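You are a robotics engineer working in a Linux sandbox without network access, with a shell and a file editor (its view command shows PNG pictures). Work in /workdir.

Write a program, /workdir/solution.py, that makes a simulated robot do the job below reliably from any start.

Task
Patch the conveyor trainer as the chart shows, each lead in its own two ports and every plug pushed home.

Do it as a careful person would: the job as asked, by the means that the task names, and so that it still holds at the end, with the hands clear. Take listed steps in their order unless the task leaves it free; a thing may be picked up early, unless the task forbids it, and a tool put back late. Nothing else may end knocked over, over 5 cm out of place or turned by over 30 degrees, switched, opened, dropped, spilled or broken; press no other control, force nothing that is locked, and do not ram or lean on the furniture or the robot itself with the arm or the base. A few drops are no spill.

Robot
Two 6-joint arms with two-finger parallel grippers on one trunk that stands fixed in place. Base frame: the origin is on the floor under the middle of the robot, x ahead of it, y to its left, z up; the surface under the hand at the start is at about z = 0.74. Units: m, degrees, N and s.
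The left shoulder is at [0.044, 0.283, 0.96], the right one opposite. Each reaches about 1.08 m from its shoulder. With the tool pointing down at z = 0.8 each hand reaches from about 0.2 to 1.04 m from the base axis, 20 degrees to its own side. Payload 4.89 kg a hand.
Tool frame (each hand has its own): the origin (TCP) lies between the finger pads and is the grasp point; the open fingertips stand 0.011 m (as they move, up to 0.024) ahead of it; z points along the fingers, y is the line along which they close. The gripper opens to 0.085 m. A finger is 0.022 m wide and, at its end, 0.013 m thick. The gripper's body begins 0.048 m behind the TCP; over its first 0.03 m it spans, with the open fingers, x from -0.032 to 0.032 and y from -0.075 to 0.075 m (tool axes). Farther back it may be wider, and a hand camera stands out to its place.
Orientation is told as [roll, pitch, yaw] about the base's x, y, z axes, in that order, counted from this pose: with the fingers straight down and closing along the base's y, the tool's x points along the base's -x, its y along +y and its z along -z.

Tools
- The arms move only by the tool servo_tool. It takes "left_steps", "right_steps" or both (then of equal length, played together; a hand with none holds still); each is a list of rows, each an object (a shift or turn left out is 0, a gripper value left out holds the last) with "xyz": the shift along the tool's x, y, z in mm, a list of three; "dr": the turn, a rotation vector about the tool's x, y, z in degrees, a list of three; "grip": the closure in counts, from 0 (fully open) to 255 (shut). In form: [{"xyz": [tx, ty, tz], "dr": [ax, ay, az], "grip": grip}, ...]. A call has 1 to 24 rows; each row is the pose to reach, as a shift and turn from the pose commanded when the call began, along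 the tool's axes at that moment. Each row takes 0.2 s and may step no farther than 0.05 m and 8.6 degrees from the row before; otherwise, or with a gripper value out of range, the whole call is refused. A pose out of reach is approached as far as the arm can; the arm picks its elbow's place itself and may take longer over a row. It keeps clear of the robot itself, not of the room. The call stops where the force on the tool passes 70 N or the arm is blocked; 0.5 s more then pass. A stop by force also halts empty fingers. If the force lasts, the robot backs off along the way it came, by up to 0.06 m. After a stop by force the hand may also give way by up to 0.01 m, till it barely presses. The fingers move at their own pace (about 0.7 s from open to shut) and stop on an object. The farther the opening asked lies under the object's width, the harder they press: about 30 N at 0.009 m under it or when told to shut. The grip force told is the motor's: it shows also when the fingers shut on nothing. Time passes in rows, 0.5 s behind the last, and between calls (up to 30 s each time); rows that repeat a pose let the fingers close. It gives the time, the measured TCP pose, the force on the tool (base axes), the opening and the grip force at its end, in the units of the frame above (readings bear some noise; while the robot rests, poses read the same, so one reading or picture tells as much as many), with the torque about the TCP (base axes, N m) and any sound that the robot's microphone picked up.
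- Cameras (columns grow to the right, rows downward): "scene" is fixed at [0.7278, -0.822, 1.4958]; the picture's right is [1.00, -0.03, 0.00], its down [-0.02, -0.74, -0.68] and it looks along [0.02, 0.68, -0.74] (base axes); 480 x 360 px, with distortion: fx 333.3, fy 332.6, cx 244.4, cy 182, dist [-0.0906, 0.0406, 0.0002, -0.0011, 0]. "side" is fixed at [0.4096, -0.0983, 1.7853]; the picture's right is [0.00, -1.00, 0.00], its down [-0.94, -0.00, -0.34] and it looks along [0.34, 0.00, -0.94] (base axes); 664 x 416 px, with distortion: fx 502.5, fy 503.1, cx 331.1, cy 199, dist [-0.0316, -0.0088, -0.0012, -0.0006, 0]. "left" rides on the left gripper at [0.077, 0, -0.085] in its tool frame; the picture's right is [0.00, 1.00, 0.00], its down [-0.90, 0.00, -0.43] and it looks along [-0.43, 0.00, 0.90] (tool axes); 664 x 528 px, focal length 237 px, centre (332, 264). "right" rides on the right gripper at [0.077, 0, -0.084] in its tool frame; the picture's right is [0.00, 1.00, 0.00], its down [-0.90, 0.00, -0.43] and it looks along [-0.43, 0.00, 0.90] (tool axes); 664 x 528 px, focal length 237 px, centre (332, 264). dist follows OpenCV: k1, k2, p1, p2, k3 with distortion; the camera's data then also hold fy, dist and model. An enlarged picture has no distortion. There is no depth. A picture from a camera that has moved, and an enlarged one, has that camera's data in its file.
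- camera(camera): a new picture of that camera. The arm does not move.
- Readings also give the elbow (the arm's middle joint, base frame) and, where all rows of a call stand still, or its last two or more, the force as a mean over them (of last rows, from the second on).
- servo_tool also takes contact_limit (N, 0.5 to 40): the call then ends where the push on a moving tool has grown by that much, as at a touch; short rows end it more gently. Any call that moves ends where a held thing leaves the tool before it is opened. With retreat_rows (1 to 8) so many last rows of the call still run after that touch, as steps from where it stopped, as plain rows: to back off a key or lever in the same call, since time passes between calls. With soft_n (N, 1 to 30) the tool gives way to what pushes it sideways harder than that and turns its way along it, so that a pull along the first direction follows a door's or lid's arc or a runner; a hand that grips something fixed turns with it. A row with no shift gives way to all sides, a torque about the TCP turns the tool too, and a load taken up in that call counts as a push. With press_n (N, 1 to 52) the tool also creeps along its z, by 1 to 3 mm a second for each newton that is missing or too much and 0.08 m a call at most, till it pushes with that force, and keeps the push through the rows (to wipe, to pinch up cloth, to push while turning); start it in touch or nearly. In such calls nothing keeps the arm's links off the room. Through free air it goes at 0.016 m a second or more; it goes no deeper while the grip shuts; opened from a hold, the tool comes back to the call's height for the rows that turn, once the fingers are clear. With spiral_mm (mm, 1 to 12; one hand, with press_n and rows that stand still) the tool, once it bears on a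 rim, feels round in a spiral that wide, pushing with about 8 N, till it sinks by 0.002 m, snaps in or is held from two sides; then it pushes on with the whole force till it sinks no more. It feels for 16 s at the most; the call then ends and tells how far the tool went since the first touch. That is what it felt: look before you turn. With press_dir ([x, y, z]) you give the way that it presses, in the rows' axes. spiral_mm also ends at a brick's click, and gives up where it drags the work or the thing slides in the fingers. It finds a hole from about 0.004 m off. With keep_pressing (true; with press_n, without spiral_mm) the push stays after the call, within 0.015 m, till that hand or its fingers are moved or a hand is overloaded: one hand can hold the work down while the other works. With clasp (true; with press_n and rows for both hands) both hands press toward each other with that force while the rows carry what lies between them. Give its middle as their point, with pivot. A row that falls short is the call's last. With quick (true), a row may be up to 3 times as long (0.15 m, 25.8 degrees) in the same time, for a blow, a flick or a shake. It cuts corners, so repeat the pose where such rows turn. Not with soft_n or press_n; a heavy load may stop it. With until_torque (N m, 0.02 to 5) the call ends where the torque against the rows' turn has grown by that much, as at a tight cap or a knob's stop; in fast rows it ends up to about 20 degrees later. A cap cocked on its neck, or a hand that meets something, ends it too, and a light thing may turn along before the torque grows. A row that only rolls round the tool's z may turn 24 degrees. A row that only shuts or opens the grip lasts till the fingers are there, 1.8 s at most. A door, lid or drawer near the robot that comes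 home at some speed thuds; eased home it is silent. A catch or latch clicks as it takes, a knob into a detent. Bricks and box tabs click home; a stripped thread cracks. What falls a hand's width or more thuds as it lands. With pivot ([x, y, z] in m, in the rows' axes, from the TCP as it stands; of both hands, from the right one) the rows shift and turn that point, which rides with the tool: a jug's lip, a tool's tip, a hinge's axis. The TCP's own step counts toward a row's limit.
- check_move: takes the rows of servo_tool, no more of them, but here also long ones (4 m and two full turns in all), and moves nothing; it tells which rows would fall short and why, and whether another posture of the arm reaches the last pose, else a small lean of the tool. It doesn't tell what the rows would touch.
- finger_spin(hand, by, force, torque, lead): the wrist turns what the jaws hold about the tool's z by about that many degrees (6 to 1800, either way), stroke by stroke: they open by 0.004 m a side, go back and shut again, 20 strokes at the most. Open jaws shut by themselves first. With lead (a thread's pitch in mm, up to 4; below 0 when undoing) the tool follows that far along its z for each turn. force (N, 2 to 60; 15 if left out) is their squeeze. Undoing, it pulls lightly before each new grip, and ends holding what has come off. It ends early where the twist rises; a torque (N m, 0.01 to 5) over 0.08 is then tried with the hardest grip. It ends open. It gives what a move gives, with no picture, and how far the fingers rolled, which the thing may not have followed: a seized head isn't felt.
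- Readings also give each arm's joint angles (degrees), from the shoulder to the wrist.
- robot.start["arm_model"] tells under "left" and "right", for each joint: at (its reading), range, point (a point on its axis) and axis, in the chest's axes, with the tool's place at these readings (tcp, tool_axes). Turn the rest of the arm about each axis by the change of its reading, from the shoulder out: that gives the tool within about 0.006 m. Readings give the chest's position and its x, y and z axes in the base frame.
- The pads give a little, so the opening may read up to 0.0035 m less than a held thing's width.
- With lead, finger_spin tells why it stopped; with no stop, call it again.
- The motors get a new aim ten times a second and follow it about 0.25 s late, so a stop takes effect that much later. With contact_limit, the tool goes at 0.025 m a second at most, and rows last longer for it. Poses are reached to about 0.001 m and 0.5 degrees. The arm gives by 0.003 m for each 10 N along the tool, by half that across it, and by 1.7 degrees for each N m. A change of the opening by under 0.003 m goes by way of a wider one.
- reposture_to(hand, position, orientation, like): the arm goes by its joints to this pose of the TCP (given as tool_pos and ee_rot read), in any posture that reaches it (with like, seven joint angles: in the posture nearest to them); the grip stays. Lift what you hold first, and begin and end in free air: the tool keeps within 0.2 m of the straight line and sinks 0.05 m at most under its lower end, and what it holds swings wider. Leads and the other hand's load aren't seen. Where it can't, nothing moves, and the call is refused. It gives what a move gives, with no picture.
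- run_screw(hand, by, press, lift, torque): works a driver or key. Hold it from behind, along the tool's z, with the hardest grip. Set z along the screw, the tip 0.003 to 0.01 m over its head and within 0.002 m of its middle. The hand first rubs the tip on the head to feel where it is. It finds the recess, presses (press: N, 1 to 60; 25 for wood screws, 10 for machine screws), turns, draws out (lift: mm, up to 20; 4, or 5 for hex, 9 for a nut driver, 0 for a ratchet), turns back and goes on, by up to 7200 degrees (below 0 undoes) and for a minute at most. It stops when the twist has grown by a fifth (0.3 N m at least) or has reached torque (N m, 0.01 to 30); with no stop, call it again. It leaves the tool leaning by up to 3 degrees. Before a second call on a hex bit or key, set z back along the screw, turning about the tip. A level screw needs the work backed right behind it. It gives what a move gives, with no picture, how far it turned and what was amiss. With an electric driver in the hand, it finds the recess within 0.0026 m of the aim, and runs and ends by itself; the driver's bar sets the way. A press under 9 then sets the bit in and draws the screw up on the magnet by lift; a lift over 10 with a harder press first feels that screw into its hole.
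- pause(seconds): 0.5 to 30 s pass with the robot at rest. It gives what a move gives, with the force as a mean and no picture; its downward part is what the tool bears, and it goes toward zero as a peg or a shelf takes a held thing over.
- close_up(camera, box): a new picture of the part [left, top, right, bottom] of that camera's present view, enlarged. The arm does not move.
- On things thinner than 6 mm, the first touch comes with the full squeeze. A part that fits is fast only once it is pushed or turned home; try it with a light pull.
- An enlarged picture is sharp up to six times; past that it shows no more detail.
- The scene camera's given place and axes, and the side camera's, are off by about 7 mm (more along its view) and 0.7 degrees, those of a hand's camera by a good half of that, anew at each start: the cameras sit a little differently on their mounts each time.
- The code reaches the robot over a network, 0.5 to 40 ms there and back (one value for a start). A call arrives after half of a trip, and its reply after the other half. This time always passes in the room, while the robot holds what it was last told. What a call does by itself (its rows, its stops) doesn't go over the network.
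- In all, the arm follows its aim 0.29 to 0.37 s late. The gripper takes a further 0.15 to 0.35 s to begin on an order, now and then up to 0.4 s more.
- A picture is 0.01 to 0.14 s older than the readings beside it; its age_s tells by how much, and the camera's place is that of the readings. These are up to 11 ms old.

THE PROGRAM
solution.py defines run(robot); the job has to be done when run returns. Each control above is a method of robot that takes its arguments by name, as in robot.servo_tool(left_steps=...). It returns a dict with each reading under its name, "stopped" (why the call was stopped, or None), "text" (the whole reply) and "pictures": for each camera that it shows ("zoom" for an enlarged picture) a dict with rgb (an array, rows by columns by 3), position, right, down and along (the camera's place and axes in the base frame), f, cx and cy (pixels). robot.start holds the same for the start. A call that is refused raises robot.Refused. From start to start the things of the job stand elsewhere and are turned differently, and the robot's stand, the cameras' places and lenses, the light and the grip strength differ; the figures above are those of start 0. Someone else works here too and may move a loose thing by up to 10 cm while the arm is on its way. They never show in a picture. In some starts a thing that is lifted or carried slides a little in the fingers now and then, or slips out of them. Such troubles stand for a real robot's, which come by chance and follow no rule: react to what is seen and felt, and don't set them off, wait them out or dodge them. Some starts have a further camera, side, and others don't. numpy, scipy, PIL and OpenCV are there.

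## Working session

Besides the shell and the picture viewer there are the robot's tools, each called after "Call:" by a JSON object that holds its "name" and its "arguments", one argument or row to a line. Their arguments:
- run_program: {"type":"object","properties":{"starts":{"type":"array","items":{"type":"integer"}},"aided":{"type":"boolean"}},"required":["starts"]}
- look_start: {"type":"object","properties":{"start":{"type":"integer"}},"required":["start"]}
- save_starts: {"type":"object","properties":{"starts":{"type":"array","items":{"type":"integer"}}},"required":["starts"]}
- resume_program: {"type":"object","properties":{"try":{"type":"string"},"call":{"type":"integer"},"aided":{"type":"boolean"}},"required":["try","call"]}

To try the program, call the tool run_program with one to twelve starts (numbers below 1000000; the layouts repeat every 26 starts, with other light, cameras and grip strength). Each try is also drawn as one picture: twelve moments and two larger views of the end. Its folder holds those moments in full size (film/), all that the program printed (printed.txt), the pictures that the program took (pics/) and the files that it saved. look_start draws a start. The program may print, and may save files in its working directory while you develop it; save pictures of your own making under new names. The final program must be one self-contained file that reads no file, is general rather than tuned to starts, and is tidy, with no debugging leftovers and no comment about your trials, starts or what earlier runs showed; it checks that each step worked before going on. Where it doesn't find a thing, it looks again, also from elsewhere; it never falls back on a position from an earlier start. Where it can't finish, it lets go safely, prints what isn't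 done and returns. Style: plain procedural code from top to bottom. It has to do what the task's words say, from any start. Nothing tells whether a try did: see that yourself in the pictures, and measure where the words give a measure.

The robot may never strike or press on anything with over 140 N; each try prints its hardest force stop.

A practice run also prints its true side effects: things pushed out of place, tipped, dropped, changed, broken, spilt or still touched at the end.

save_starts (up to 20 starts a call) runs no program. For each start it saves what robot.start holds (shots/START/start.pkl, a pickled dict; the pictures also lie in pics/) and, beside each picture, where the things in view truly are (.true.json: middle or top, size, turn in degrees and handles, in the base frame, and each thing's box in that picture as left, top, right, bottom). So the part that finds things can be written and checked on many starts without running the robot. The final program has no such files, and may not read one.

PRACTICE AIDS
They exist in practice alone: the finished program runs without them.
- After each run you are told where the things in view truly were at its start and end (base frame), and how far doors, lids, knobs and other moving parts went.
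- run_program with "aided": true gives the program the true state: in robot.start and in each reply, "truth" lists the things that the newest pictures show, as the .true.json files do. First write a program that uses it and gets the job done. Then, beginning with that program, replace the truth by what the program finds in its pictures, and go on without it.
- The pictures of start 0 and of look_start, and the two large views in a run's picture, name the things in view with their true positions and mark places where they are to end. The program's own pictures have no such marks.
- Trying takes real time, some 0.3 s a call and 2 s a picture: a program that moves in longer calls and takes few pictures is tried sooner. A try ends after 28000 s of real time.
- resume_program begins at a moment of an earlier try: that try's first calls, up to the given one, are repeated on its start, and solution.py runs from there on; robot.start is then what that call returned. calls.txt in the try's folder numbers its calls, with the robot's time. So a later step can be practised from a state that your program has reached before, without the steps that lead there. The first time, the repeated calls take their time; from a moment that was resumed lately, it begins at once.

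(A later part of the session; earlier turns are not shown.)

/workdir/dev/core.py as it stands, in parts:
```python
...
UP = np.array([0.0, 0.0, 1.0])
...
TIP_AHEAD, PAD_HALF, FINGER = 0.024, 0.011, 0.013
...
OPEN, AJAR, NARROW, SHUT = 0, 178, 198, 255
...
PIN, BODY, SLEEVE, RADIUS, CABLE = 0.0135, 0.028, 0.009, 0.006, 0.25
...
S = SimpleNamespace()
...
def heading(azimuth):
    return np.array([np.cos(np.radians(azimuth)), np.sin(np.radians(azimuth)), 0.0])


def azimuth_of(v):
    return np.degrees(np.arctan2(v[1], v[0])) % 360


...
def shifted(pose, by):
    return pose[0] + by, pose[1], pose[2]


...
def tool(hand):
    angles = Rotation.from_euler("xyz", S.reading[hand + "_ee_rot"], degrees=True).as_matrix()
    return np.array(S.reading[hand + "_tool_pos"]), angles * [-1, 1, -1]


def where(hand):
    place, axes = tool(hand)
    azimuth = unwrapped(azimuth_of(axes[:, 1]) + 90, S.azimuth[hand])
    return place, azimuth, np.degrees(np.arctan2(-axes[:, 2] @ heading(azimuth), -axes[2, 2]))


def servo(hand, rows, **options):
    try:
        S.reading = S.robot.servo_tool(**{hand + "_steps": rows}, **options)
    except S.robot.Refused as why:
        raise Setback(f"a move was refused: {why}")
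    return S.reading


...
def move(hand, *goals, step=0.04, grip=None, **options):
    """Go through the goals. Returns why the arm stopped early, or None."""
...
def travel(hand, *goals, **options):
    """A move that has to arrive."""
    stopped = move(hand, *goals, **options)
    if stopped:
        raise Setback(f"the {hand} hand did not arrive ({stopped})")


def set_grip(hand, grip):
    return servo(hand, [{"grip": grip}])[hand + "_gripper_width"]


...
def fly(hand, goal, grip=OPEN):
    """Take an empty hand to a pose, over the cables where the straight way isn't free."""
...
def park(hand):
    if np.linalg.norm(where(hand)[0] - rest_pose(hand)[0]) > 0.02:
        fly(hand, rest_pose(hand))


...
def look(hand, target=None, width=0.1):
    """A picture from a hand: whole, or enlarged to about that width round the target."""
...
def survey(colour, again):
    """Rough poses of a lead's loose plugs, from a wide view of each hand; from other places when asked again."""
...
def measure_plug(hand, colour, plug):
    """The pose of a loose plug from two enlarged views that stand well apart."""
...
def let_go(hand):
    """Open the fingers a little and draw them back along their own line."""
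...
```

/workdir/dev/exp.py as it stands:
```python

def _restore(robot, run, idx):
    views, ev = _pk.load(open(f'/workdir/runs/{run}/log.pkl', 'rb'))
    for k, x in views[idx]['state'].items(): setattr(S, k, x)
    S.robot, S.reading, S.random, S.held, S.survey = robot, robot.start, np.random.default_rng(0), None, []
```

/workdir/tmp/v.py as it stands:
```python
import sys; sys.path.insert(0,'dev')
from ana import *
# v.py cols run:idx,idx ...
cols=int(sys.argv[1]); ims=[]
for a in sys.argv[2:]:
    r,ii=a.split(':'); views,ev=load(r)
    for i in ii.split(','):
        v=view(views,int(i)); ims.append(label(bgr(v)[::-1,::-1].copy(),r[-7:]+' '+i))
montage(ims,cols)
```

Call:
{"name": "resume_program", "arguments": {
  "try": "015_start3",
  "call": 38,
  "aided": true
}}

```text
start 3: the program ran to its end; ended at 95 s after 21 calls; force stops 0; side effects: none; picture: runs/016_start3/film.png
truly, at the start (base frame, m): yellow lead middle [0.686, 0.284, 0.743]; yellow plug middle [0.691, 0.433, 0.746], turned 178.0 degrees; yellow plug middle [0.68, 0.136, 0.746], turned 178.0 degrees; blue lead middle [0.683, -0.164, 0.743]; blue plug middle [0.67, -0.016, 0.746], turned -174.0 degrees; blue plug middle [0.696, -0.312, 0.746], turned -174.0 degrees; green lead middle [0.73, 0.305, 0.743]; green plug middle [0.734, 0.453, 0.746], turned 179.0 degrees; green plug middle [0.725, 0.156, 0.746], turned 179.0 degrees; red lead middle [0.809, -0.132, 0.743]; red plug middle [0.787, 0.015, 0.746], turned -171.0 degrees; red plug middle [0.831, -0.279, 0.746], turned -171.0 degrees; white lead middle [0.829, 0.261, 0.744]; white plug middle [0.89, 0.395, 0.746], turned 156.0 degrees; white plug middle [0.775, 0.124, 0.746], turned -15.0 degrees
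truly, at the end (base frame, m): yellow lead middle [0.686, 0.284, 0.743]; yellow plug middle [0.691, 0.433, 0.746], turned 178.0 degrees; yellow plug middle [0.68, 0.136, 0.746], turned 178.0 degrees; blue lead middle [0.683, -0.164, 0.743]; blue plug middle [0.67, -0.016, 0.746], turned -174.0 degrees; blue plug middle [0.696, -0.312, 0.746], turned -174.0 degrees; green lead middle [0.73, 0.305, 0.743]; green plug middle [0.734, 0.453, 0.746], turned 179.0 degrees; green plug middle [0.725, 0.156, 0.746], turned 179.0 degrees; red lead middle [0.809, -0.132, 0.743]; red plug middle [0.787, 0.015, 0.746], turned -171.0 degrees; red plug middle [0.831, -0.279, 0.746], turned -171.0 degrees; white lead middle [0.804, 0.258, 0.743]; white plug middle [0.755, 0.382, 0.748], turned 31.0 degrees; white plug middle [0.774, 0.125, 0.746], turned -14.0 degrees
(array([0.882 , 0.3766, 0.7649]), np.float64(65.32272661103906), np.float64(-50.60006004653415)) [-0.1, -0.1, 1.6]
0 None [0.8388 0.387  0.7765] [-0.2, -2.6, 0.1] 0.0118
1 None [0.7951 0.386  0.7752] [4.4, -12.5, -2.2] 0.0118
2 it fell short [0.7706 0.3766 0.7753] [9.0, -15.9, -1.9] 0.0125
3 it fell short [0.7706 0.3766 0.7754] [8.7, -15.9, -2.4] 0.0125
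4 it fell short [0.7689 0.3767 0.7745] [8.7, -15.8, -2.0] 0.0125
5 it fell short [0.7689 0.3767 0.7745] [8.5, -16.3, -2.2] 0.0125
6 it fell short [0.7669 0.3765 0.7757] [10.7, -16.9, -1.6] 0.0125
7 it fell short [0.7584 0.3811 0.775 ] [4.1, -6.7, -0.4] 0.0128
8 stopped in row 3 (left hand): the held t [0.7441 0.3887 0.7728] [0.8, 0.4, 0.3] 0.0
9 it fell short [0.7077 0.4019 0.7742] [0.5, 0.6, 0.9] 0.0
seated 0 real 60 cpu 2 [21]
```

```bash
cd /workdir && python3 tmp/v.py 3 016_start3:0,1,4,5,6,8; grep "^   \[" runs/016_start3/log.txt
```

```text
   [6 t=86.0] ['left hand out of reach, approached as far as the arm can: row 4 (row 4: the arm would meet the other arm; short by 0.003 m and 1.0 degrees)']
   [8 t=86.9] ['left hand out of reach, approached as far as the arm can: row 1 (row 1: the arm would meet the other arm; short by 0.01 m and 3.0 degrees)']
   [10 t=87.9] ['left hand out of reach, approached as far as the arm can: row 1 (row 1: the arm would meet the other arm; short by 0.007 m and 2.0 degrees)']
   [12 t=88.9] ['left hand out of reach, approached as far as the arm can: row 1 (row 1: the arm would meet the other arm; short by 0.009 m and 2.0 degrees)']
   [14 t=89.8] ['left hand out of reach, approached as far as the arm can: row 1 (row 1: the arm would meet the other arm; short by 0.006 m and 1.0 degrees)']
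   [16 t=91.0] ['left hand out of reach, approached as far as the arm can: row 2 (row 2: the arm would meet the other arm; short by 0.011 m and 2.0 degrees)']
   [18 t=92.5] ['stopped in row 3 (left hand): the held thing left the tool']
   [20 t=95.0] ['left hand out of reach, approached as far as the arm can: row 5 (row 5: the arm would meet the other arm; short by 0.009 m and 1.0 degrees)']
```

View /workdir/tmp/m.png

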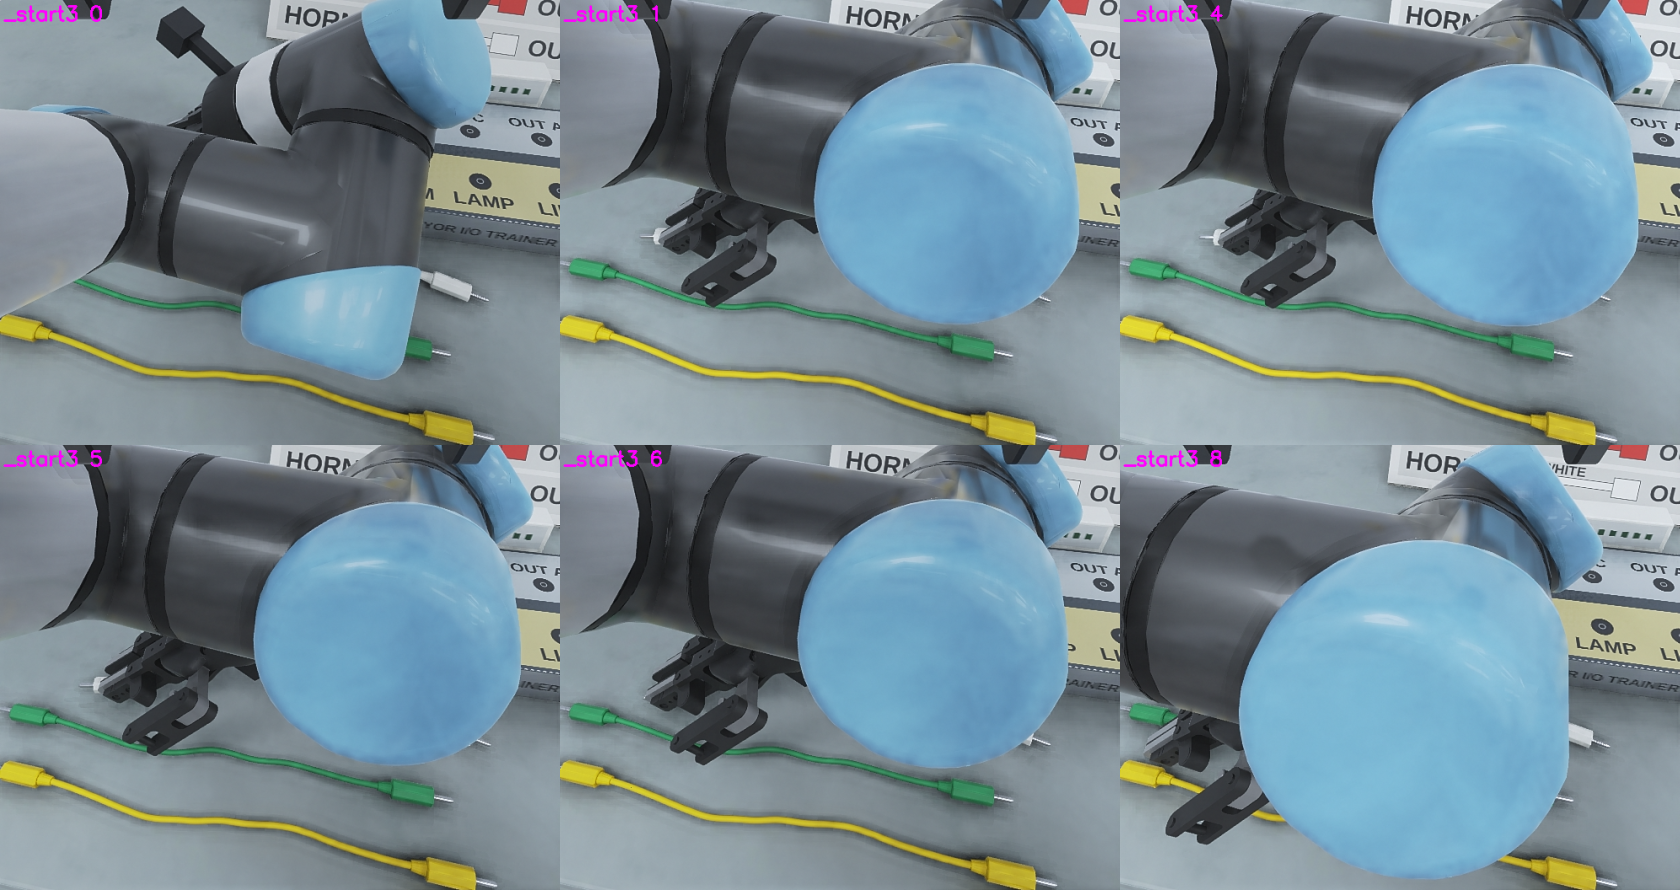

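```bash
cd /workdir && cat > tmp/x1.py <<'E'
def _run(robot):
    _restore(robot, '015_start3', 14)
    h = 'left'; entry = S.box + [-0.052, 0.168, -0.034]
    p0 = where(h)
    travel(h, shifted(p0, 0.015 * UP), step=0.005)
    p1 = where(h); r = p1[0] - entry; r[2] = 0; R = np.linalg.norm(r); _print(R, azimuth_of(r))
    for b in (110, 150, 180, 205, 225):
        q = entry + (R - 0.035) * heading(b); q[2] = p1[0][2]
        st = move(h, (q, b, p1[2]), step=0.02)
        _print(b, st and st[:40], where(h)[0], S.reading['left_wrist_force'])
        if b < 150: continue
        for k in range(3):
            st = move(h, (q + 0.08 * heading(b), b, p1[2]), step=0.01, contact_limit=12 if k == 0 else 2)
            _print('   pull', st and st[:40], np.linalg.norm((where(h)[0] - entry)[:2]).round(4), S.reading['left_wrist_force'], S.reading['left_gripper_width'])
            if np.linalg.norm(S.reading['left_wrist_force']) > 14: break
        robot.close_up(camera='side', box=[150, 100, 350, 260])
        move(h, (q, b, p1[2]), step=0.02)
E
cat dev/core.py dev/hooks.py dev/exp.py tmp/x1.py > solution.py
```

```text
(no output)
```

Call:
{"name": "resume_program", "arguments": {
  "try": "015_start3",
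  "call": 38,
  "aided": true
}}

```text
start 3: the program ran to its end; ended at 107 s after 26 calls; force stops 0; side effects: io white lead a is still touched; picture: runs/017_start3/film.png
truly, at the start (base frame, m): yellow lead middle [0.686, 0.284, 0.743]; yellow plug middle [0.691, 0.433, 0.746], turned 178.0 degrees; yellow plug middle [0.68, 0.136, 0.746], turned 178.0 degrees; blue lead middle [0.683, -0.164, 0.743]; blue plug middle [0.67, -0.016, 0.746], turned -174.0 degrees; blue plug middle [0.696, -0.312, 0.746], turned -174.0 degrees; green lead middle [0.73, 0.305, 0.743]; green plug middle [0.734, 0.453, 0.746], turned 179.0 degrees; green plug middle [0.725, 0.156, 0.746], turned 179.0 degrees; red lead middle [0.809, -0.132, 0.743]; red plug middle [0.787, 0.015, 0.746], turned -171.0 degrees; red plug middle [0.831, -0.279, 0.746], turned -171.0 degrees; white lead middle [0.829, 0.261, 0.744]; white plug middle [0.89, 0.395, 0.746], turned 156.0 degrees; white plug middle [0.775, 0.124, 0.746], turned -15.0 degrees
truly, at the end (base frame, m): yellow lead middle [0.686, 0.284, 0.743]; yellow plug middle [0.691, 0.433, 0.746], turned 178.0 degrees; yellow plug middle [0.68, 0.136, 0.746], turned 178.0 degrees; blue lead middle [0.683, -0.164, 0.743]; blue plug middle [0.67, -0.016, 0.746], turned -174.0 degrees; blue plug middle [0.696, -0.312, 0.746], turned -174.0 degrees; green lead middle [0.73, 0.305, 0.743]; green plug middle [0.734, 0.453, 0.746], turned 179.0 degrees; green plug middle [0.725, 0.156, 0.746], turned 179.0 degrees; red lead middle [0.809, -0.132, 0.743]; red plug middle [0.787, 0.015, 0.746], turned -171.0 degrees; red plug middle [0.831, -0.279, 0.746], turned -171.0 degrees; white lead middle [0.808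, 0.227, 0.753]; white plug middle [0.767, 0.194, 0.762], turned -47.0 degrees; white plug middle [0.774, 0.125, 0.746], turned -13.0 degrees; patch chart middle [1.174, 0.112, 0.873], turned -95.0 degrees
0.11636181178352072 68.17226273899195
110 None [0.8092 0.3446 0.7785] [-0.2, 0.4, 0.0]
150 None [0.7643 0.3104 0.779 ] [-0.4, -0.3, 0.5]
   pull stopped in row 6 (left hand): the force  0.1229 [7.3, -4.9, -1.2] 0.0118
   pull stopped in row 2 (left hand): the force  0.1232 [5.5, -3.4, -1.1] 0.0118
   pull stopped in row 1 (left hand): the force  0.1217 [5.7, -2.4, -1.0] 0.0118
180 None [0.7467 0.2688 0.7809] [-0.1, 0.6, -0.3]
   pull stopped in row 6 (left hand): the force  0.1216 [6.7, 0.6, -1.6] 0.0118
   pull stopped in row 1 (left hand): the force  0.1214 [5.3, 0.6, -0.7] 0.0118
   pull stopped in row 1 (left hand): the force  0.1211 [4.0, 0.7, -0.6] 0.0118
205 None [0.7657 0.2336 0.7814] [-0.4, -0.3, -0.3]
   pull stopped in row 6 (left hand): the force  0.1173 [6.3, 3.9, -1.4] 0.0118
   pull stopped in row 2 (left hand): the force  0.1161 [4.4, 2.4, -1.1] 0.0118
   pull stopped in row 2 (left hand): the force  0.1157 [4.1, 2.7, -0.9] 0.0118
225 None [0.7799 0.2125 0.7791] [-0.6, 0.0, -1.1]
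   pull stopped in row 6 (left hand): the force  0.1117 [3.4, 6.2, 0.0] 0.0118
   pull stopped in row 2 (left hand): the force  0.1115 [2.6, 3.7, -0.5] 0.0118
   pull stopped in row 1 (left hand): the force  0.1113 [3.2, 2.8, -1.0] 0.0118
seated 0 real 57 cpu 1 [26]
```

```bash
cd /workdir && cat > tmp/x1.py <<'E'
def _run(robot):
    _restore(robot, '015_start3', 14)
    h = 'left'; entry = S.box + [-0.052, 0.168, -0.034]
    p0 = where(h); pin = heading(p0[1])
    c = np.array([0.89, 0.395, 0.746]); tail = c - 0.0165 * pin
    let_go(h)
    g = (tail - 0.0135 * pin); g[2] = S.table + TIP_AHEAD + 0.0005
    set_grip(h, NARROW)
    travel(h, (g + 0.08 * UP, p0[1], 0.0)); travel(h, (g + 0.012 * UP, p0[1], 0.0), step=0.01); move(h, (g, p0[1], 0.0), step=0.005, contact_limit=3)
    _print('w', set_grip(h, SHUT)); look(h, g, 0.12)
    travel(h, shifted(where(h), 0.01 * UP), step=0.005)
    p1 = where(h); r = p1[0] - entry; r[2] = 0; R = np.linalg.norm(r); _print(R, azimuth_of(r))
    for b in (110, 150, 180):
        q = entry + (R - 0.02) * heading(b); q[2] = p1[0][2]
        st = move(h, (q, b, 0.0), step=0.02)
    for F in (15, 22, 30, 38, 45, 52):
        for k in range(2):
            servo(h, [{"xyz": [0, 0, 0]}] * 15, press_n=F, press_dir=(tool(h)[1].T @ heading(180)).tolist(), keep_pressing=True)
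            _print('   pull', F, (S.reading['stopped'] or '')[:40], np.linalg.norm((where(h)[0] - entry)[:2]).round(4), S.reading['left_wrist_force'], S.reading['left_gripper_width'])
        robot.close_up(camera='scene', box=[200, 40, 320, 130])
        if S.reading['stopped'] or np.linalg.norm((where(h)[0] - entry)[:2]) > 0.17: break
E
cat dev/core.py dev/hooks.py dev/exp.py tmp/x1.py > solution.py
```

```text
(no output)
```

Call:
{"name": "resume_program", "arguments": {
  "try": "015_start3",
  "call": 38,
  "aided": true
}}

```text
start 3: the program ran to its end; ended at 136 s after 30 calls; force stops 0; side effects: io white lead a is still touched; picture: runs/018_start3/film.png
truly, at the start (base frame, m): yellow lead middle [0.686, 0.284, 0.743]; yellow plug middle [0.691, 0.433, 0.746], turned 178.0 degrees; yellow plug middle [0.68, 0.136, 0.746], turned 178.0 degrees; blue lead middle [0.683, -0.164, 0.743]; blue plug middle [0.67, -0.016, 0.746], turned -174.0 degrees; blue plug middle [0.696, -0.312, 0.746], turned -174.0 degrees; green lead middle [0.73, 0.305, 0.743]; green plug middle [0.734, 0.453, 0.746], turned 179.0 degrees; green plug middle [0.725, 0.156, 0.746], turned 179.0 degrees; red lead middle [0.809, -0.132, 0.743]; red plug middle [0.787, 0.015, 0.746], turned -171.0 degrees; red plug middle [0.831, -0.279, 0.746], turned -171.0 degrees; white lead middle [0.829, 0.261, 0.744]; white plug middle [0.89, 0.395, 0.746], turned 156.0 degrees; white plug middle [0.775, 0.124, 0.746], turned -15.0 degrees
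truly, at the end (base frame, m): yellow lead middle [0.686, 0.284, 0.743]; yellow plug middle [0.691, 0.433, 0.746], turned 178.0 degrees; yellow plug middle [0.68, 0.136, 0.746], turned 178.0 degrees; blue lead middle [0.683, -0.164, 0.743]; blue plug middle [0.67, -0.016, 0.746], turned -174.0 degrees; blue plug middle [0.696, -0.312, 0.746], turned -174.0 degrees; green lead middle [0.73, 0.305, 0.743]; green plug middle [0.734, 0.453, 0.746], turned 178.0 degrees; green plug middle [0.725, 0.156, 0.746], turned 178.0 degrees; red lead middle [0.809, -0.132, 0.743]; red plug middle [0.787, 0.015, 0.746], turned -171.0 degrees; red plug middle [0.831, -0.279, 0.746], turned -171.0 degrees; white lead middle [0.792, 0.237, 0.745]; white plug middle [0.68, 0.269, 0.756], turned -90.0 degrees; white plug middle [0.774, 0.125, 0.746], turned -14.0 degrees
w 0.0078
0.10850691060741235 68.1605514279641
   pull 15  0.115 [12.9, 0.8, -1.5] 0.0078
   pull 15  0.1159 [15.3, 0.8, -2.1] 0.0078
   pull 22  0.1174 [21.9, 0.4, -2.4] 0.0078
   pull 22  0.1174 [21.6, 0.3, -1.8] 0.0078
   pull 30  0.1234 [29.6, 1.3, -3.0] 0.0079
   pull 30  0.1238 [29.7, 0.9, -2.1] 0.0079
   pull 38  0.1263 [37.7, 1.3, -4.0] 0.0079
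   pull 38  0.1264 [37.6, 1.4, -4.7] 0.0079
   pull 45  0.1286 [43.9, 2.1, -4.5] 0.0079
   pull 45  0.1287 [43.4, 1.4, -4.3] 0.0079
   pull 52  0.1309 [50.9, 1.6, -5.8] 0.0079
   pull 52  0.131 [51.2, 2.1, -5.6] 0.0079
seated 0 real 57 cpu 1 [30]
```

```bash
cd /workdir && cat > tmp/x1.py <<'E'
def _run(robot):
    _restore(robot, '015_start3', 14)
    h = 'left'; entry = S.box + [-0.074, 0.125, -0.034]
    let_go(h)
    plugs = [p for p in survey('white', 0) if p.face[0] < 0.82]; park('right')
    plug = measure_plug(h, 'white', plugs[0]); az = azimuth_of(plug.axis); pin = heading(az)
    g = plug.face - (BODY + 0.0135) * pin; g[2] = S.table + TIP_AHEAD + 0.0005
    fly(h, (g + 0.1 * UP, az, 0.0), NARROW); travel(h, (g + 0.012 * UP, az, 0.0), step=0.01); move(h, (g, az, 0.0), step=0.005, contact_limit=3)
    _print('w', set_grip(h, SHUT))
    travel(h, shifted(where(h), 0.014 * UP), step=0.005)
    p1 = where(h); r = p1[0] - entry; r[2] = 0; R = np.linalg.norm(r); _print(R, azimuth_of(r))
    for b in (220, 190, 160, 125):
        q = entry + (R - 0.015) * heading(b); q[2] = p1[0][2]
        st = move(h, (q, b, 0.0), step=0.02)
        if b > 200: continue
        for F in (10, 18, 30, 45):
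            servo(h, [{"xyz": [0, 0, 0]}] * 15, press_n=F, press_dir=(tool(h)[1].T @ heading(b)).tolist(), keep_pressing=True)
            _print('   pull', b, F, (S.reading['stopped'] or '')[:40], np.linalg.norm((where(h)[0] - entry)[:2]).round(4), S.reading['left_wrist_force'], S.reading['left_gripper_width'])
            if S.reading['stopped'] or np.linalg.norm((where(h)[0] - entry)[:2]) > R + 0.08: return
        robot.close_up(camera='scene', box=[200, 40, 320, 130])
        move(h, (q, b, 0.0), step=0.01)
E
cat dev/core.py dev/hooks.py dev/exp.py tmp/x1.py > solution.py
```

```text
(no output)
```

Call:
{"name": "resume_program", "arguments": {
  "try": "015_start3",
  "call": 38,
  "aided": true
}}

```text
start 3: the program ran to its end; ended at 113 s after 20 calls; force stops 0; side effects: none; picture: runs/019_start3/film.png
truly, at the start (base frame, m): yellow lead middle [0.686, 0.284, 0.743]; yellow plug middle [0.691, 0.433, 0.746], turned 178.0 degrees; yellow plug middle [0.68, 0.136, 0.746], turned 178.0 degrees; blue lead middle [0.683, -0.164, 0.743]; blue plug middle [0.67, -0.016, 0.746], turned -174.0 degrees; blue plug middle [0.696, -0.312, 0.746], turned -174.0 degrees; green lead middle [0.73, 0.305, 0.743]; green plug middle [0.734, 0.453, 0.746], turned 179.0 degrees; green plug middle [0.725, 0.156, 0.746], turned 179.0 degrees; red lead middle [0.809, -0.132, 0.743]; red plug middle [0.787, 0.015, 0.746], turned -171.0 degrees; red plug middle [0.831, -0.279, 0.746], turned -171.0 degrees; white lead middle [0.829, 0.261, 0.744]; white plug middle [0.89, 0.395, 0.746], turned 156.0 degrees; white plug middle [0.775, 0.124, 0.746], turned -15.0 degrees
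truly, at the end (base frame, m): yellow lead middle [0.686, 0.284, 0.743]; yellow plug middle [0.691, 0.433, 0.746], turned 178.0 degrees; yellow plug middle [0.68, 0.136, 0.746], turned 178.0 degrees; blue lead middle [0.683, -0.164, 0.743]; blue plug middle [0.67, -0.016, 0.746], turned -174.0 degrees; blue plug middle [0.696, -0.312, 0.746], turned -174.0 degrees; green lead middle [0.73, 0.305, 0.743]; green plug middle [0.734, 0.453, 0.746], turned 179.0 degrees; green plug middle [0.725, 0.156, 0.746], turned 179.0 degrees; red lead middle [0.809, -0.132, 0.743]; red plug middle [0.787, 0.015, 0.746], turned -171.0 degrees; red plug middle [0.831, -0.279, 0.746], turned -171.0 degrees; white lead middle [0.828, 0.261, 0.744]; white plug middle [0.889, 0.395, 0.746], turned 156.0 degrees; white plug middle [0.773, 0.124, 0.746], turned -16.0 degrees
w 0.0
0.0776873071927676 244.26327599738266
   pull 190 10  0.106 [0.1, 0.4, 0.5] 0.0
   pull 190 18  0.1819 [-0.4, 0.1, -1.0] 0.0
seated 0 real 24 cpu 3 [20]
```

```bash
cd /workdir && cat runs/019_start3/log.txt | head; python3 tmp/v.py 3 019_start3:0,2,3
```

```text
  measure v2 left white c=[0.775 0.124 0.746] az=256 tilt=90.4 s=1.00 [1.0, 1.0]  | err [ 0.4 -0.4 -0.5] tilt 90
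   [14 t=99.3] ['stopped in row 3 (left hand): TOUCH']
seated 0 real 24 cpu 3
```

View /workdir/tmp/m.png

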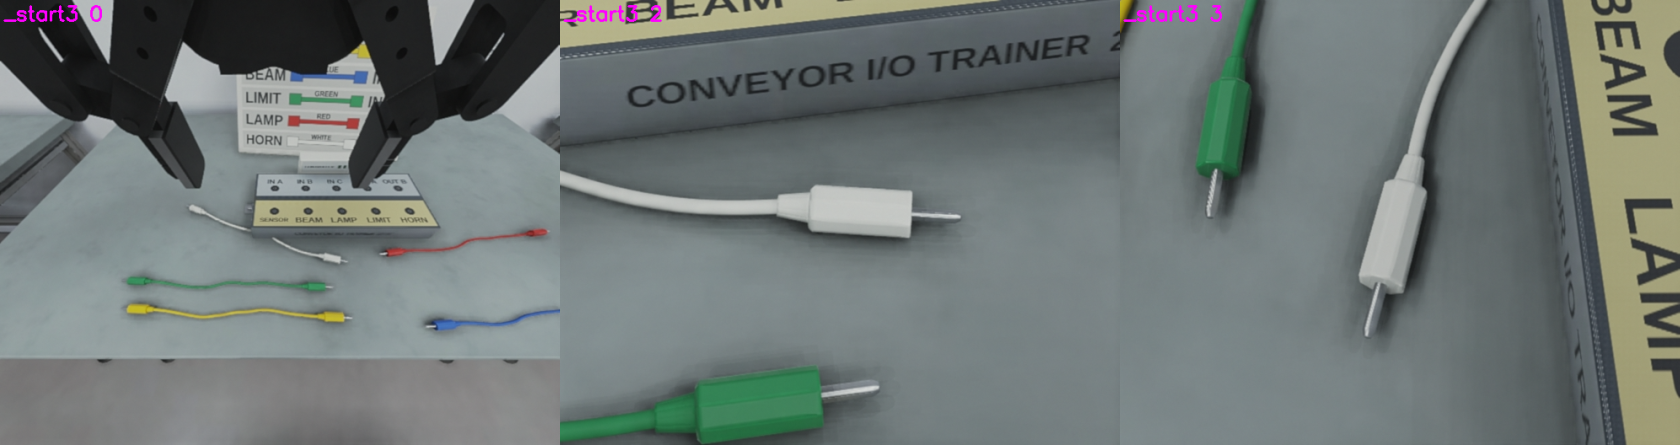

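```bash
cd /workdir && python3 - <<'E'
s=open('tmp/x1.py').read()
s=s.replace("g = plug.face - (BODY + 0.0135) * pin","g = plug.face - 0.014 * pin")
s=s.replace("""    for b in (220, 190, 160, 125):""","""    for b in (220, 190):
        q = entry + (R - 0.005) * heading(b); q[2] = p1[0][2]
        move(h, (q, b, 0.0), step=0.02)
    move(h, (q - 0.016 * UP, b, 0.0), step=0.005, contact_limit=3); set_grip(h, NARROW)
    move(h, shifted(where(h), -0.0275 * heading(b) + 0.0005 * UP), step=0.01); _print('w', set_grip(h, SHUT))
    travel(h, shifted(where(h), 0.014 * UP), step=0.005); R -= 0.0275
    for b in (190, 160, 125):""")
open('tmp/x1.py','w').write(s)
E
cat dev/core.py dev/hooks.py dev/exp.py tmp/x1.py > solution.py
```

```text
(no output)
```

Call:
{"name": "resume_program", "arguments": {
  "try": "015_start3",
  "call": 38,
  "aided": true
}}

```text
start 3: the program ran to its end; ended at 117 s after 25 calls; force stops 0; side effects: none; picture: runs/020_start3/film.png
truly, at the start (base frame, m): yellow lead middle [0.686, 0.284, 0.743]; yellow plug middle [0.691, 0.433, 0.746], turned 178.0 degrees; yellow plug middle [0.68, 0.136, 0.746], turned 178.0 degrees; blue lead middle [0.683, -0.164, 0.743]; blue plug middle [0.67, -0.016, 0.746], turned -174.0 degrees; blue plug middle [0.696, -0.312, 0.746], turned -174.0 degrees; green lead middle [0.73, 0.305, 0.743]; green plug middle [0.734, 0.453, 0.746], turned 179.0 degrees; green plug middle [0.725, 0.156, 0.746], turned 179.0 degrees; red lead middle [0.809, -0.132, 0.743]; red plug middle [0.787, 0.015, 0.746], turned -171.0 degrees; red plug middle [0.831, -0.279, 0.746], turned -171.0 degrees; white lead middle [0.829, 0.261, 0.744]; white plug middle [0.89, 0.395, 0.746], turned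 156.0 degrees; white plug middle [0.775, 0.124, 0.746], turned -15.0 degrees
truly, at the end (base frame, m): yellow lead middle [0.686, 0.284, 0.743]; yellow plug middle [0.691, 0.433, 0.746], turned 178.0 degrees; yellow plug middle [0.68, 0.136, 0.746], turned 162.0 degrees; blue lead middle [0.683, -0.164, 0.743]; blue plug middle [0.67, -0.016, 0.746], turned -174.0 degrees; blue plug middle [0.696, -0.312, 0.746], turned -174.0 degrees; green lead middle [0.733, 0.302, 0.743]; green plug middle [0.734, 0.45, 0.746], turned 178.0 degrees; green plug middle [0.728, 0.154, 0.746], turned 172.0 degrees; red lead middle [0.809, -0.132, 0.743]; red plug middle [0.787, 0.015, 0.746], turned -171.0 degrees; red plug middle [0.831, -0.279, 0.746], turned -171.0 degrees; white lead middle [0.82, 0.272, 0.744]; white plug middle [0.89, 0.395, 0.746], turned 157.0 degrees; white plug middle [0.708, 0.204, 0.747], turned -78.0 degrees; patch chart middle [1.174, 0.112, 0.873], turned -95.0 degrees
w 0.012
0.10651863826185819 247.45822005830263
w 0.0059
   pull 190 10 stopped in row 15 (left hand): the held  0.0836 [-0.3, 0.1, -0.1] 0.0001
seated 0 real 34 cpu 3 [25]
```

```bash
cd /workdir && python3 - <<'E'
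s=open('tmp/x1.py').read()
a=s.index("    move(h, (q - 0.016"); b=s.index("    for b in (190, 160, 125)")
s=s[:a]+s[b:]
s=s.replace("(190, 160, 125)","(180, 140, 110)").replace("(10, 18, 30, 45)","(10, 15, 19) if b > 110 else (10, 15, 19, 24, 30)").replace("        st = move(h, (q, b, 0.0), step=0.02)\n","        st = move(h, (q + 0.01 * UP, b, 0.0), step=0.02)\n")
open('tmp/x1.py','w').write(s)
E
cat dev/core.py dev/hooks.py dev/exp.py tmp/x1.py > solution.py
```

```text
(no output)
```

Call:
{"name": "resume_program", "arguments": {
  "try": "015_start3",
  "call": 38,
  "aided": true
}}

```text
start 3: the program ran to its end; ended at 155 s after 36 calls; force stops 0; side effects: none; picture: runs/021_start3/film.png
truly, at the start (base frame, m): yellow lead middle [0.686, 0.284, 0.743]; yellow plug middle [0.691, 0.433, 0.746], turned 178.0 degrees; yellow plug middle [0.68, 0.136, 0.746], turned 178.0 degrees; blue lead middle [0.683, -0.164, 0.743]; blue plug middle [0.67, -0.016, 0.746], turned -174.0 degrees; blue plug middle [0.696, -0.312, 0.746], turned -174.0 degrees; green lead middle [0.73, 0.305, 0.743]; green plug middle [0.734, 0.453, 0.746], turned 179.0 degrees; green plug middle [0.725, 0.156, 0.746], turned 179.0 degrees; red lead middle [0.809, -0.132, 0.743]; red plug middle [0.787, 0.015, 0.746], turned -171.0 degrees; red plug middle [0.831, -0.279, 0.746], turned -171.0 degrees; white lead middle [0.829, 0.261, 0.744]; white plug middle [0.89, 0.395, 0.746], turned 156.0 degrees; white plug middle [0.775, 0.124, 0.746], turned -15.0 degrees
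truly, at the end (base frame, m): yellow lead middle [0.686, 0.284, 0.743]; yellow plug middle [0.691, 0.433, 0.746], turned 178.0 degrees; yellow plug middle [0.68, 0.136, 0.746], turned 178.0 degrees; blue lead middle [0.683, -0.164, 0.743]; blue plug middle [0.67, -0.016, 0.746], turned -174.0 degrees; blue plug middle [0.696, -0.312, 0.746], turned -174.0 degrees; green lead middle [0.73, 0.305, 0.743]; green plug middle [0.734, 0.453, 0.746], turned 179.0 degrees; green plug middle [0.725, 0.156, 0.746], turned 179.0 degrees; red lead middle [0.809, -0.132, 0.743]; red plug middle [0.787, 0.015, 0.746], turned -171.0 degrees; red plug middle [0.831, -0.279, 0.746], turned -171.0 degrees; white lead middle [0.835, 0.295, 0.745]; white plug middle [0.889, 0.395, 0.746], turned 156.0 degrees; white plug middle [0.803, 0.348, 0.747], turned -176.0 degrees
w 0.0118
0.10513564287839253 248.1467707837791
   pull 180 10  0.1094 [9.7, 0.2, -3.7] 0.0118
   pull 180 15  0.112 [14.4, 0.0, -5.1] 0.0118
   pull 180 19  0.1138 [18.2, 1.7, -5.9] 0.0118
   pull 140 10  0.1137 [4.2, -3.2, -2.4] 0.0118
   pull 140 15  0.1185 [12.1, -8.8, -3.6] 0.0118
   pull 140 19  0.1183 [14.7, -11.1, -4.4] 0.0118
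   pull 110 10  0.1172 [2.4, -6.9, -2.7] 0.0118
   pull 110 15  0.1212 [6.5, -14.2, -4.5] 0.0118
   pull 110 19  0.1229 [6.7, -17.2, -4.6] 0.0118
   pull 110 24  0.1256 [8.0, -21.3, -5.2] 0.0118
   pull 110 30 stopped in row 15 (left hand): the held  0.1462 [0.5, -0.3, -0.4] 0.0
seated 0 real 64 cpu 3 [36]
```

```bash
cd /workdir && f(){ cut -c1-150 runs/015_start$1/log.txt | sed -n "/$2/,/$3/p" | grep -v "held v\|depth\|SANK\|snap"; }; echo "#### 0"; f 0 "== blue" "LAY: RESEAT"; echo "### 2"; f 2 "== green call" "== blue" | head -60; grep -h "stand v" runs/015_start*/log.txt | awk '{print $3,$4,$5,$7,$8}' | tr '\n' ';'
```

```text
#### 0
== blue call 276 t 499.6
  measure v81 right blue c=[ 0.703 -0.507  0.746] az=269 tilt=90.3 s=0.89 [0.89, 0.89]  | err [ 0.6 -0.3  0.3] tilt 90
  measure v83 right blue c=[ 0.71  -0.211  0.746] az=88 tilt=90.2 s=0.89 [0.89, 0.89]  | err [ 1.9 -0.7  0.2] tilt 90
  pick v85 call 289 right angle 40 az 88 cost 1.8 direct False crowd 1.36
  picked firm True w 0.0121
  LAY DOWN call 296
   [301 t=545.3] ['stopped in row 6 (right hand): TOUCH']
== blue call 303 t 548.9
  measure v88 left blue c=[0.736 0.175 0.75 ] az=94 tilt=71.5 s=0.89 [0.89, 0.89]  | err [ 0.8  0.5 -0.5] tilt 71
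  measure v90 left blue c=[ 0.729 -0.116  0.746] az=266 tilt=90.3 s=0.89 [0.89, 0.89]  | err [0.4 0.5 0.2] tilt 90
  pick v92 call 318 left angle 40 az 94 cost 1.54 direct True crowd 1.5
  picked firm True w 0.0125
  landing [0.724 0.081] bearing 165.0 165
   [335 t=616.8] ["left hand out of reach, approached as far as the arm can: row 4 (row 4: the arm would meet the robot's body; short by 0.0 m and 0.0
   [336 t=617.6] ["left hand out of reach, approached as far as the arm can: row 1 (row 1: the arm would meet the robot's body; short by 0.0 m and 0.0
   [338 t=621.3] ['left hand out of reach, approached as far as the arm can: row 4 (row 4: the arm would meet the other arm; short by 0.007 m and 3.0 
Setback: the left hand did not arrive (it fell short).
  LAY DOWN call 338
   [342 t=632.3] ['stopped in row 1 (left hand): TOUCH']
   [343 t=635.8] ['heard: thud']
== blue call 345 t 640.7
  measure v97 left blue c=[0.794 0.116 0.746] az=250 tilt=89.8 s=0.88 [0.89, 0.88]  | err [0.7 0.1 0.3] tilt 90
  pick v99 call 354 left angle 40 az 250 cost 1.04 direct True crowd 1.0
  picked firm True w 0.012
  landing [0.718 0.046] bearing 175.0 175
== blue call 374 t 694.0
  measure v104 left blue c=[0.801 0.033 0.746] az=50 tilt=89.0 s=0.89 [0.89, 0.89]  | err [-1.8  0.2  0.5] tilt 90
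Setback: no loose blue plug can be taken.
== blue call 384 t 713.9
  measure v108 left blue c=[0.802 0.033 0.746] az=50 tilt=89.2 s=0.88 [0.89, 0.88]  | err [-0.6  0.4  0.5] tilt 90
Setback: no loose blue plug can be taken.
  LAY: RESEAT (5, 0.0)
== blue call 413 t 773.4
  measure v115 left blue c=[0.765 0.086 0.75 ] az=67 tilt=70.5 s=0.89 [0.89, 0.89]  | err [-0.3 -0.5  0.6] tilt 72
  pick v117 call 422 left angle 50 az 67 cost 1.53 direct True crowd 1.5
  picked firm True w 0.0125
  stand v120 white 8 -0.1 match 0.25 0.71
  stand v121 white 4 0.9 match 0.31 0.72
  stand v122 green 7 0.2 match 0.49 0.74
  stand v123 green 3 0.3 match 0.6 0.75
  stand v124 yellow 6 0.1 match 0.27 0.54
  stand v125 yellow 0 0.3 match 0.49 0.48
  stand v126 red 9 0.7 match 0.61 0.72
  stand v127 red 2 0.1 match 0.56 0.73
  stand v128 blue 5 0.4 match 0.19 0.38
  stand v129 blue 1 -0.2 match 0.51 0.74
All leads are patched as the chart shows.
seated 10 real 1199 cpu 73
### 2
== green call 77 t 145.0
  measure v26 left green c=[ 0.66  -0.113  0.744] az=270 tilt=90.1 s=0.89 [0.89, 0.89]  | err [-0.4  0.7 -1.5] tilt 90
  measure v28 left green c=[0.659 0.183 0.745] az=90 tilt=90.3 s=0.89 [0.89, 0.89]  | err [-0.6  0.3 -1.3] tilt 90
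  pick v30 call 90 left angle 40 az 270 cost 1.51 direct True crowd 1.5
   [95 t=170.4] ['stopped in row 4 (left hand): TOUCH']
  picked firm False w 0.0119
  LAY DOWN call 98
   [102 t=185.7] ['stopped in row 6 (left hand): TOUCH']
== green call 104 t 189.1
  measure v33 left green c=[0.691 0.147 0.745] az=88 tilt=90.4 s=0.89 [0.89, 0.89]  | err [-0.5  0.6 -1.3] tilt 90
  measure v35 left green c=[ 0.683 -0.145  0.748] az=274 tilt=71.0 s=0.89 [0.89, 0.89]  | err [-0.7 -0.5 -2. ] tilt 70
  pick v37 call 117 left angle 40 az 88 cost 1.51 direct True crowd 1.5
   [122 t=219.9] ['stopped in row 4 (left hand): TOUCH']
  picked firm True w 0.0118
  landing [ 0.673 -0.153] bearing 195.0 195
== green call 136 t 249.6
  measure v42 right green c=[ 0.701 -0.156  0.749] az=127 tilt=69.2 s=0.81 [0.89, 0.81]  | err [ 1.3 -0.7 -1.5] tilt 70
  pick v44 call 145 right angle 50 az 127 cost 1.53 direct True crowd 1.5
  picked firm True w 0.0121
   [153 t=276.9] ['stopped in row 13 (right hand): the held thing left the tool']
Setback: the right hand did not arrive (stopped in row 13 (right hand): the held thing left the tool; the commanded pose is now the measured one).
== green call 156 t 283.2
  measure v47 right green c=[ 0.704 -0.175  0.75 ] az=132 tilt=65.1 s=0.88 [0.89, 0.88]  | err [ 0.1 -0.8 -2. ] tilt 66
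  pick v49 call 165 right angle 50 az 132 cost 1.93 direct True crowd 1.5
  picked firm True w 0.0122
== yellow call 182 t 329.2
  measure v54 left yellow c=[0.623 0.19  0.745] az=87 tilt=90.2 s=0.89 [0.89, 0.89]  | err [-0.4  0.6 -1.4] tilt 90
  pick v56 call 191 left angle 40 az 87 cost 1.51 direct True crowd 1.5
   [196 t=352.3] ['stopped in row 4 (left hand): TOUCH']
  picked firm True w 0.0122
  landing [ 0.673 -0.089] bearing 195.0 195
== yellow call 210 t 384.2
  measure v61 right yellow c=[ 0.688 -0.079  0.748] az=158 tilt=71.6 s=0.86 [0.89, 0.86]  | err [-0.9 -0.4 -1.2] tilt 72
  pick v63 call 219 right angle 50 az 158 cost 1.53 direct True crowd 1.5
  picked firm True w 0.0121
== red call 236 t 429.7
  measure v68 right red c=[ 0.641 -0.047  0.745] az=96 tilt=90.4 s=0.89 [0.89, 0.89]  | err [-1.4 -0.3 -1.3] tilt 90
  measure v70 right red c=[ 0.658 -0.344  0.745] az=274 tilt=90.4 s=0.89 [0.89, 0.89]  | err [-0.7  0.4 -1.4] tilt 90
  pick v72 call 249 right angle 40 az 274 cost 1.53 direct True crowd 1.5
   [254 t=456.1] ['stopped in row 4 (right hand): TOUCH']
  picked firm False w 0.0119
  LAY DOWN call 257
   [262 t=474.5] ['stopped in row 6 (right hand): TOUCH']
== red call 264 t 477.9
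   [265 t=480.1] ['left hand out of reach, approached as far as the arm can: row 8 (row 8: the arm would meet the other arm; short by 0.019 m and 1.0 
  measure v75 right red c=[ 0.684 -0.069  0.748] az=272 tilt=71.5 s=0.89 [0.89, 0.89]  | err [-0.1 -0.3 -1.2] tilt 71
  measure v77 right red c=[0.697 0.223 0.745] az=82 tilt=90.2 s=0.89 [0.89, 0.89]  | err [ 0.4  0.8 -1.5] tilt 90
  pick v79 call 277 right angle 40 az 82 cost 1.53 direct True crowd 1.5
   [282 t=507.7] ['stopped in row 4 (right hand): TOUCH']
  picked firm False w 0.012
  LAY DOWN call 285
   [289 t=523.6] ['stopped in row 6 (right hand): TOUCH']
== red call 291 t 527.0
   [292 t=529.8] ['left hand out of reach, approached as far as the arm can: row 10 (row 10: the arm would meet the other arm; short by 0.034 m and 1.
   [294 t=531.4] ['right hand out of reach, approached as far as the arm can: row 1 (row 1: the arm would meet the other arm; short by 0.004 m and 1.0
  measure v82 left red c=[0.658 0.32  0.745] az=56 tilt=89.6 s=0.88 [0.89, 0.88]  | err [ 0.8 -0.2 -1.4] tilt 90
  pick v84 call 300 left angle 40 az 56 cost 1.94 direct False crowd 1.5
   [306 t=555.7] ['stopped in row 4 (left hand): TOUCH']
  picked firm True w 0.0126
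  LAY DOWN call 308
white 8 -0.1 0.25 0.71;white 4 0.9 0.31 0.72;green 7 0.2 0.49 0.74;green 3 0.3 0.6 0.75;yellow 6 0.1 0.27 0.54;yellow 0 0.3 0.49 0.48;red 9 0.7 0.61 0.72;red 2 0.1 0.56 0.73;blue 5 0.4 0.19 0.38;blue 1 -0.2 0.51 0.74;white 8 0.9 0.24 0.7;white 4 0.1 0.27 0.74;green 7 0.7 0.44 0.75;green 3 -0.0 0.59 0.74;yellow 6 0.5 0.48 0.54;yellow 0 0.0 0.63 0.71;red 9 0.3 0.62 0.72;red 2 -0.0 0.62 0.73;blue 5 1.5 0.27 0.39;blue 1 0.4 0.59 0.74;white 8 0.6 0.25 0.69;white 4 0.6 0.28 0.72;green 7 0.3 0.39 0.74;green 3 0.0 0.58 0.73;yellow 6 0.5 0.25 0.47;yellow 0 0.1 0.57 0.73;red 9 0.4 0.6 0.71;red 2 0.3 0.59 0.73;blue 5 0.4 0.27 0.45;blue 1 -0.3 0.5 0.74;green 7 0.5 0.39 0.74;green 3 0.2 0.59 0.74;yellow 6 -0.0 0.4 0.47;yellow 0 -0.0 0.62 0.7;red 9 -0.7 0.55 0.73;red 2 0.3 0.61 0.72;blue 5 0.2 0.47 0.49;blue 1 -0.4 0.5 0.74;green 7 0.1 0.38 0.74;green 3 0.3 0.59 0.73;yellow 6 -0.3 0.45 0.52;yellow 0 -0.1 0.61 0.7;red 9 0.4 0.55 0.72;red 2 0.2 0.61 0.72;blue 5 -0.0 0.39 0.48;blue 1 0.6 0.53 0.73;green 7 0.5 0.38 0.74;green 3 0.2 0.61 0.74;yellow 6 0.6 0.47 0.49;yellow 0 0.0 0.63 0.7;red 9 0.3 0.57 0.73;red 2 -0.1 0.63 0.72;blue 5 0.4 0.35 0.47;blue 1 0.4 0.53 0.74;white 8 0.2 0.2 0.7;white 4 0.1 0.31 0.73;green 7 0.2 0.47 0.74;green 3 0.0 0.6 0.74;yellow 6 0.5 0.31 0.49;yellow 0 0.2 0.62 0.73;red 9 0.6 0.63 0.72;red 2 -0.1 0.58 0.73;blue 5 0.5 0.39 0.49;blue 1 -0.0 0.54 0.72;white 8 -0.2 0.15 0.71;white 4 1.0 0.23 0.73;green 7 0.3 0.49 0.74;green 3 0.1 0.62 0.75;yellow 6 0.2 0.47 0.58;yellow 0 -0.0 0.61 0.71;red 9 0.7 0.61 0.72;red 2 0.2 0.58 0.74;blue 5 0.2 0.43 0.5;blue 1 0.5 0.54 0.74;
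```

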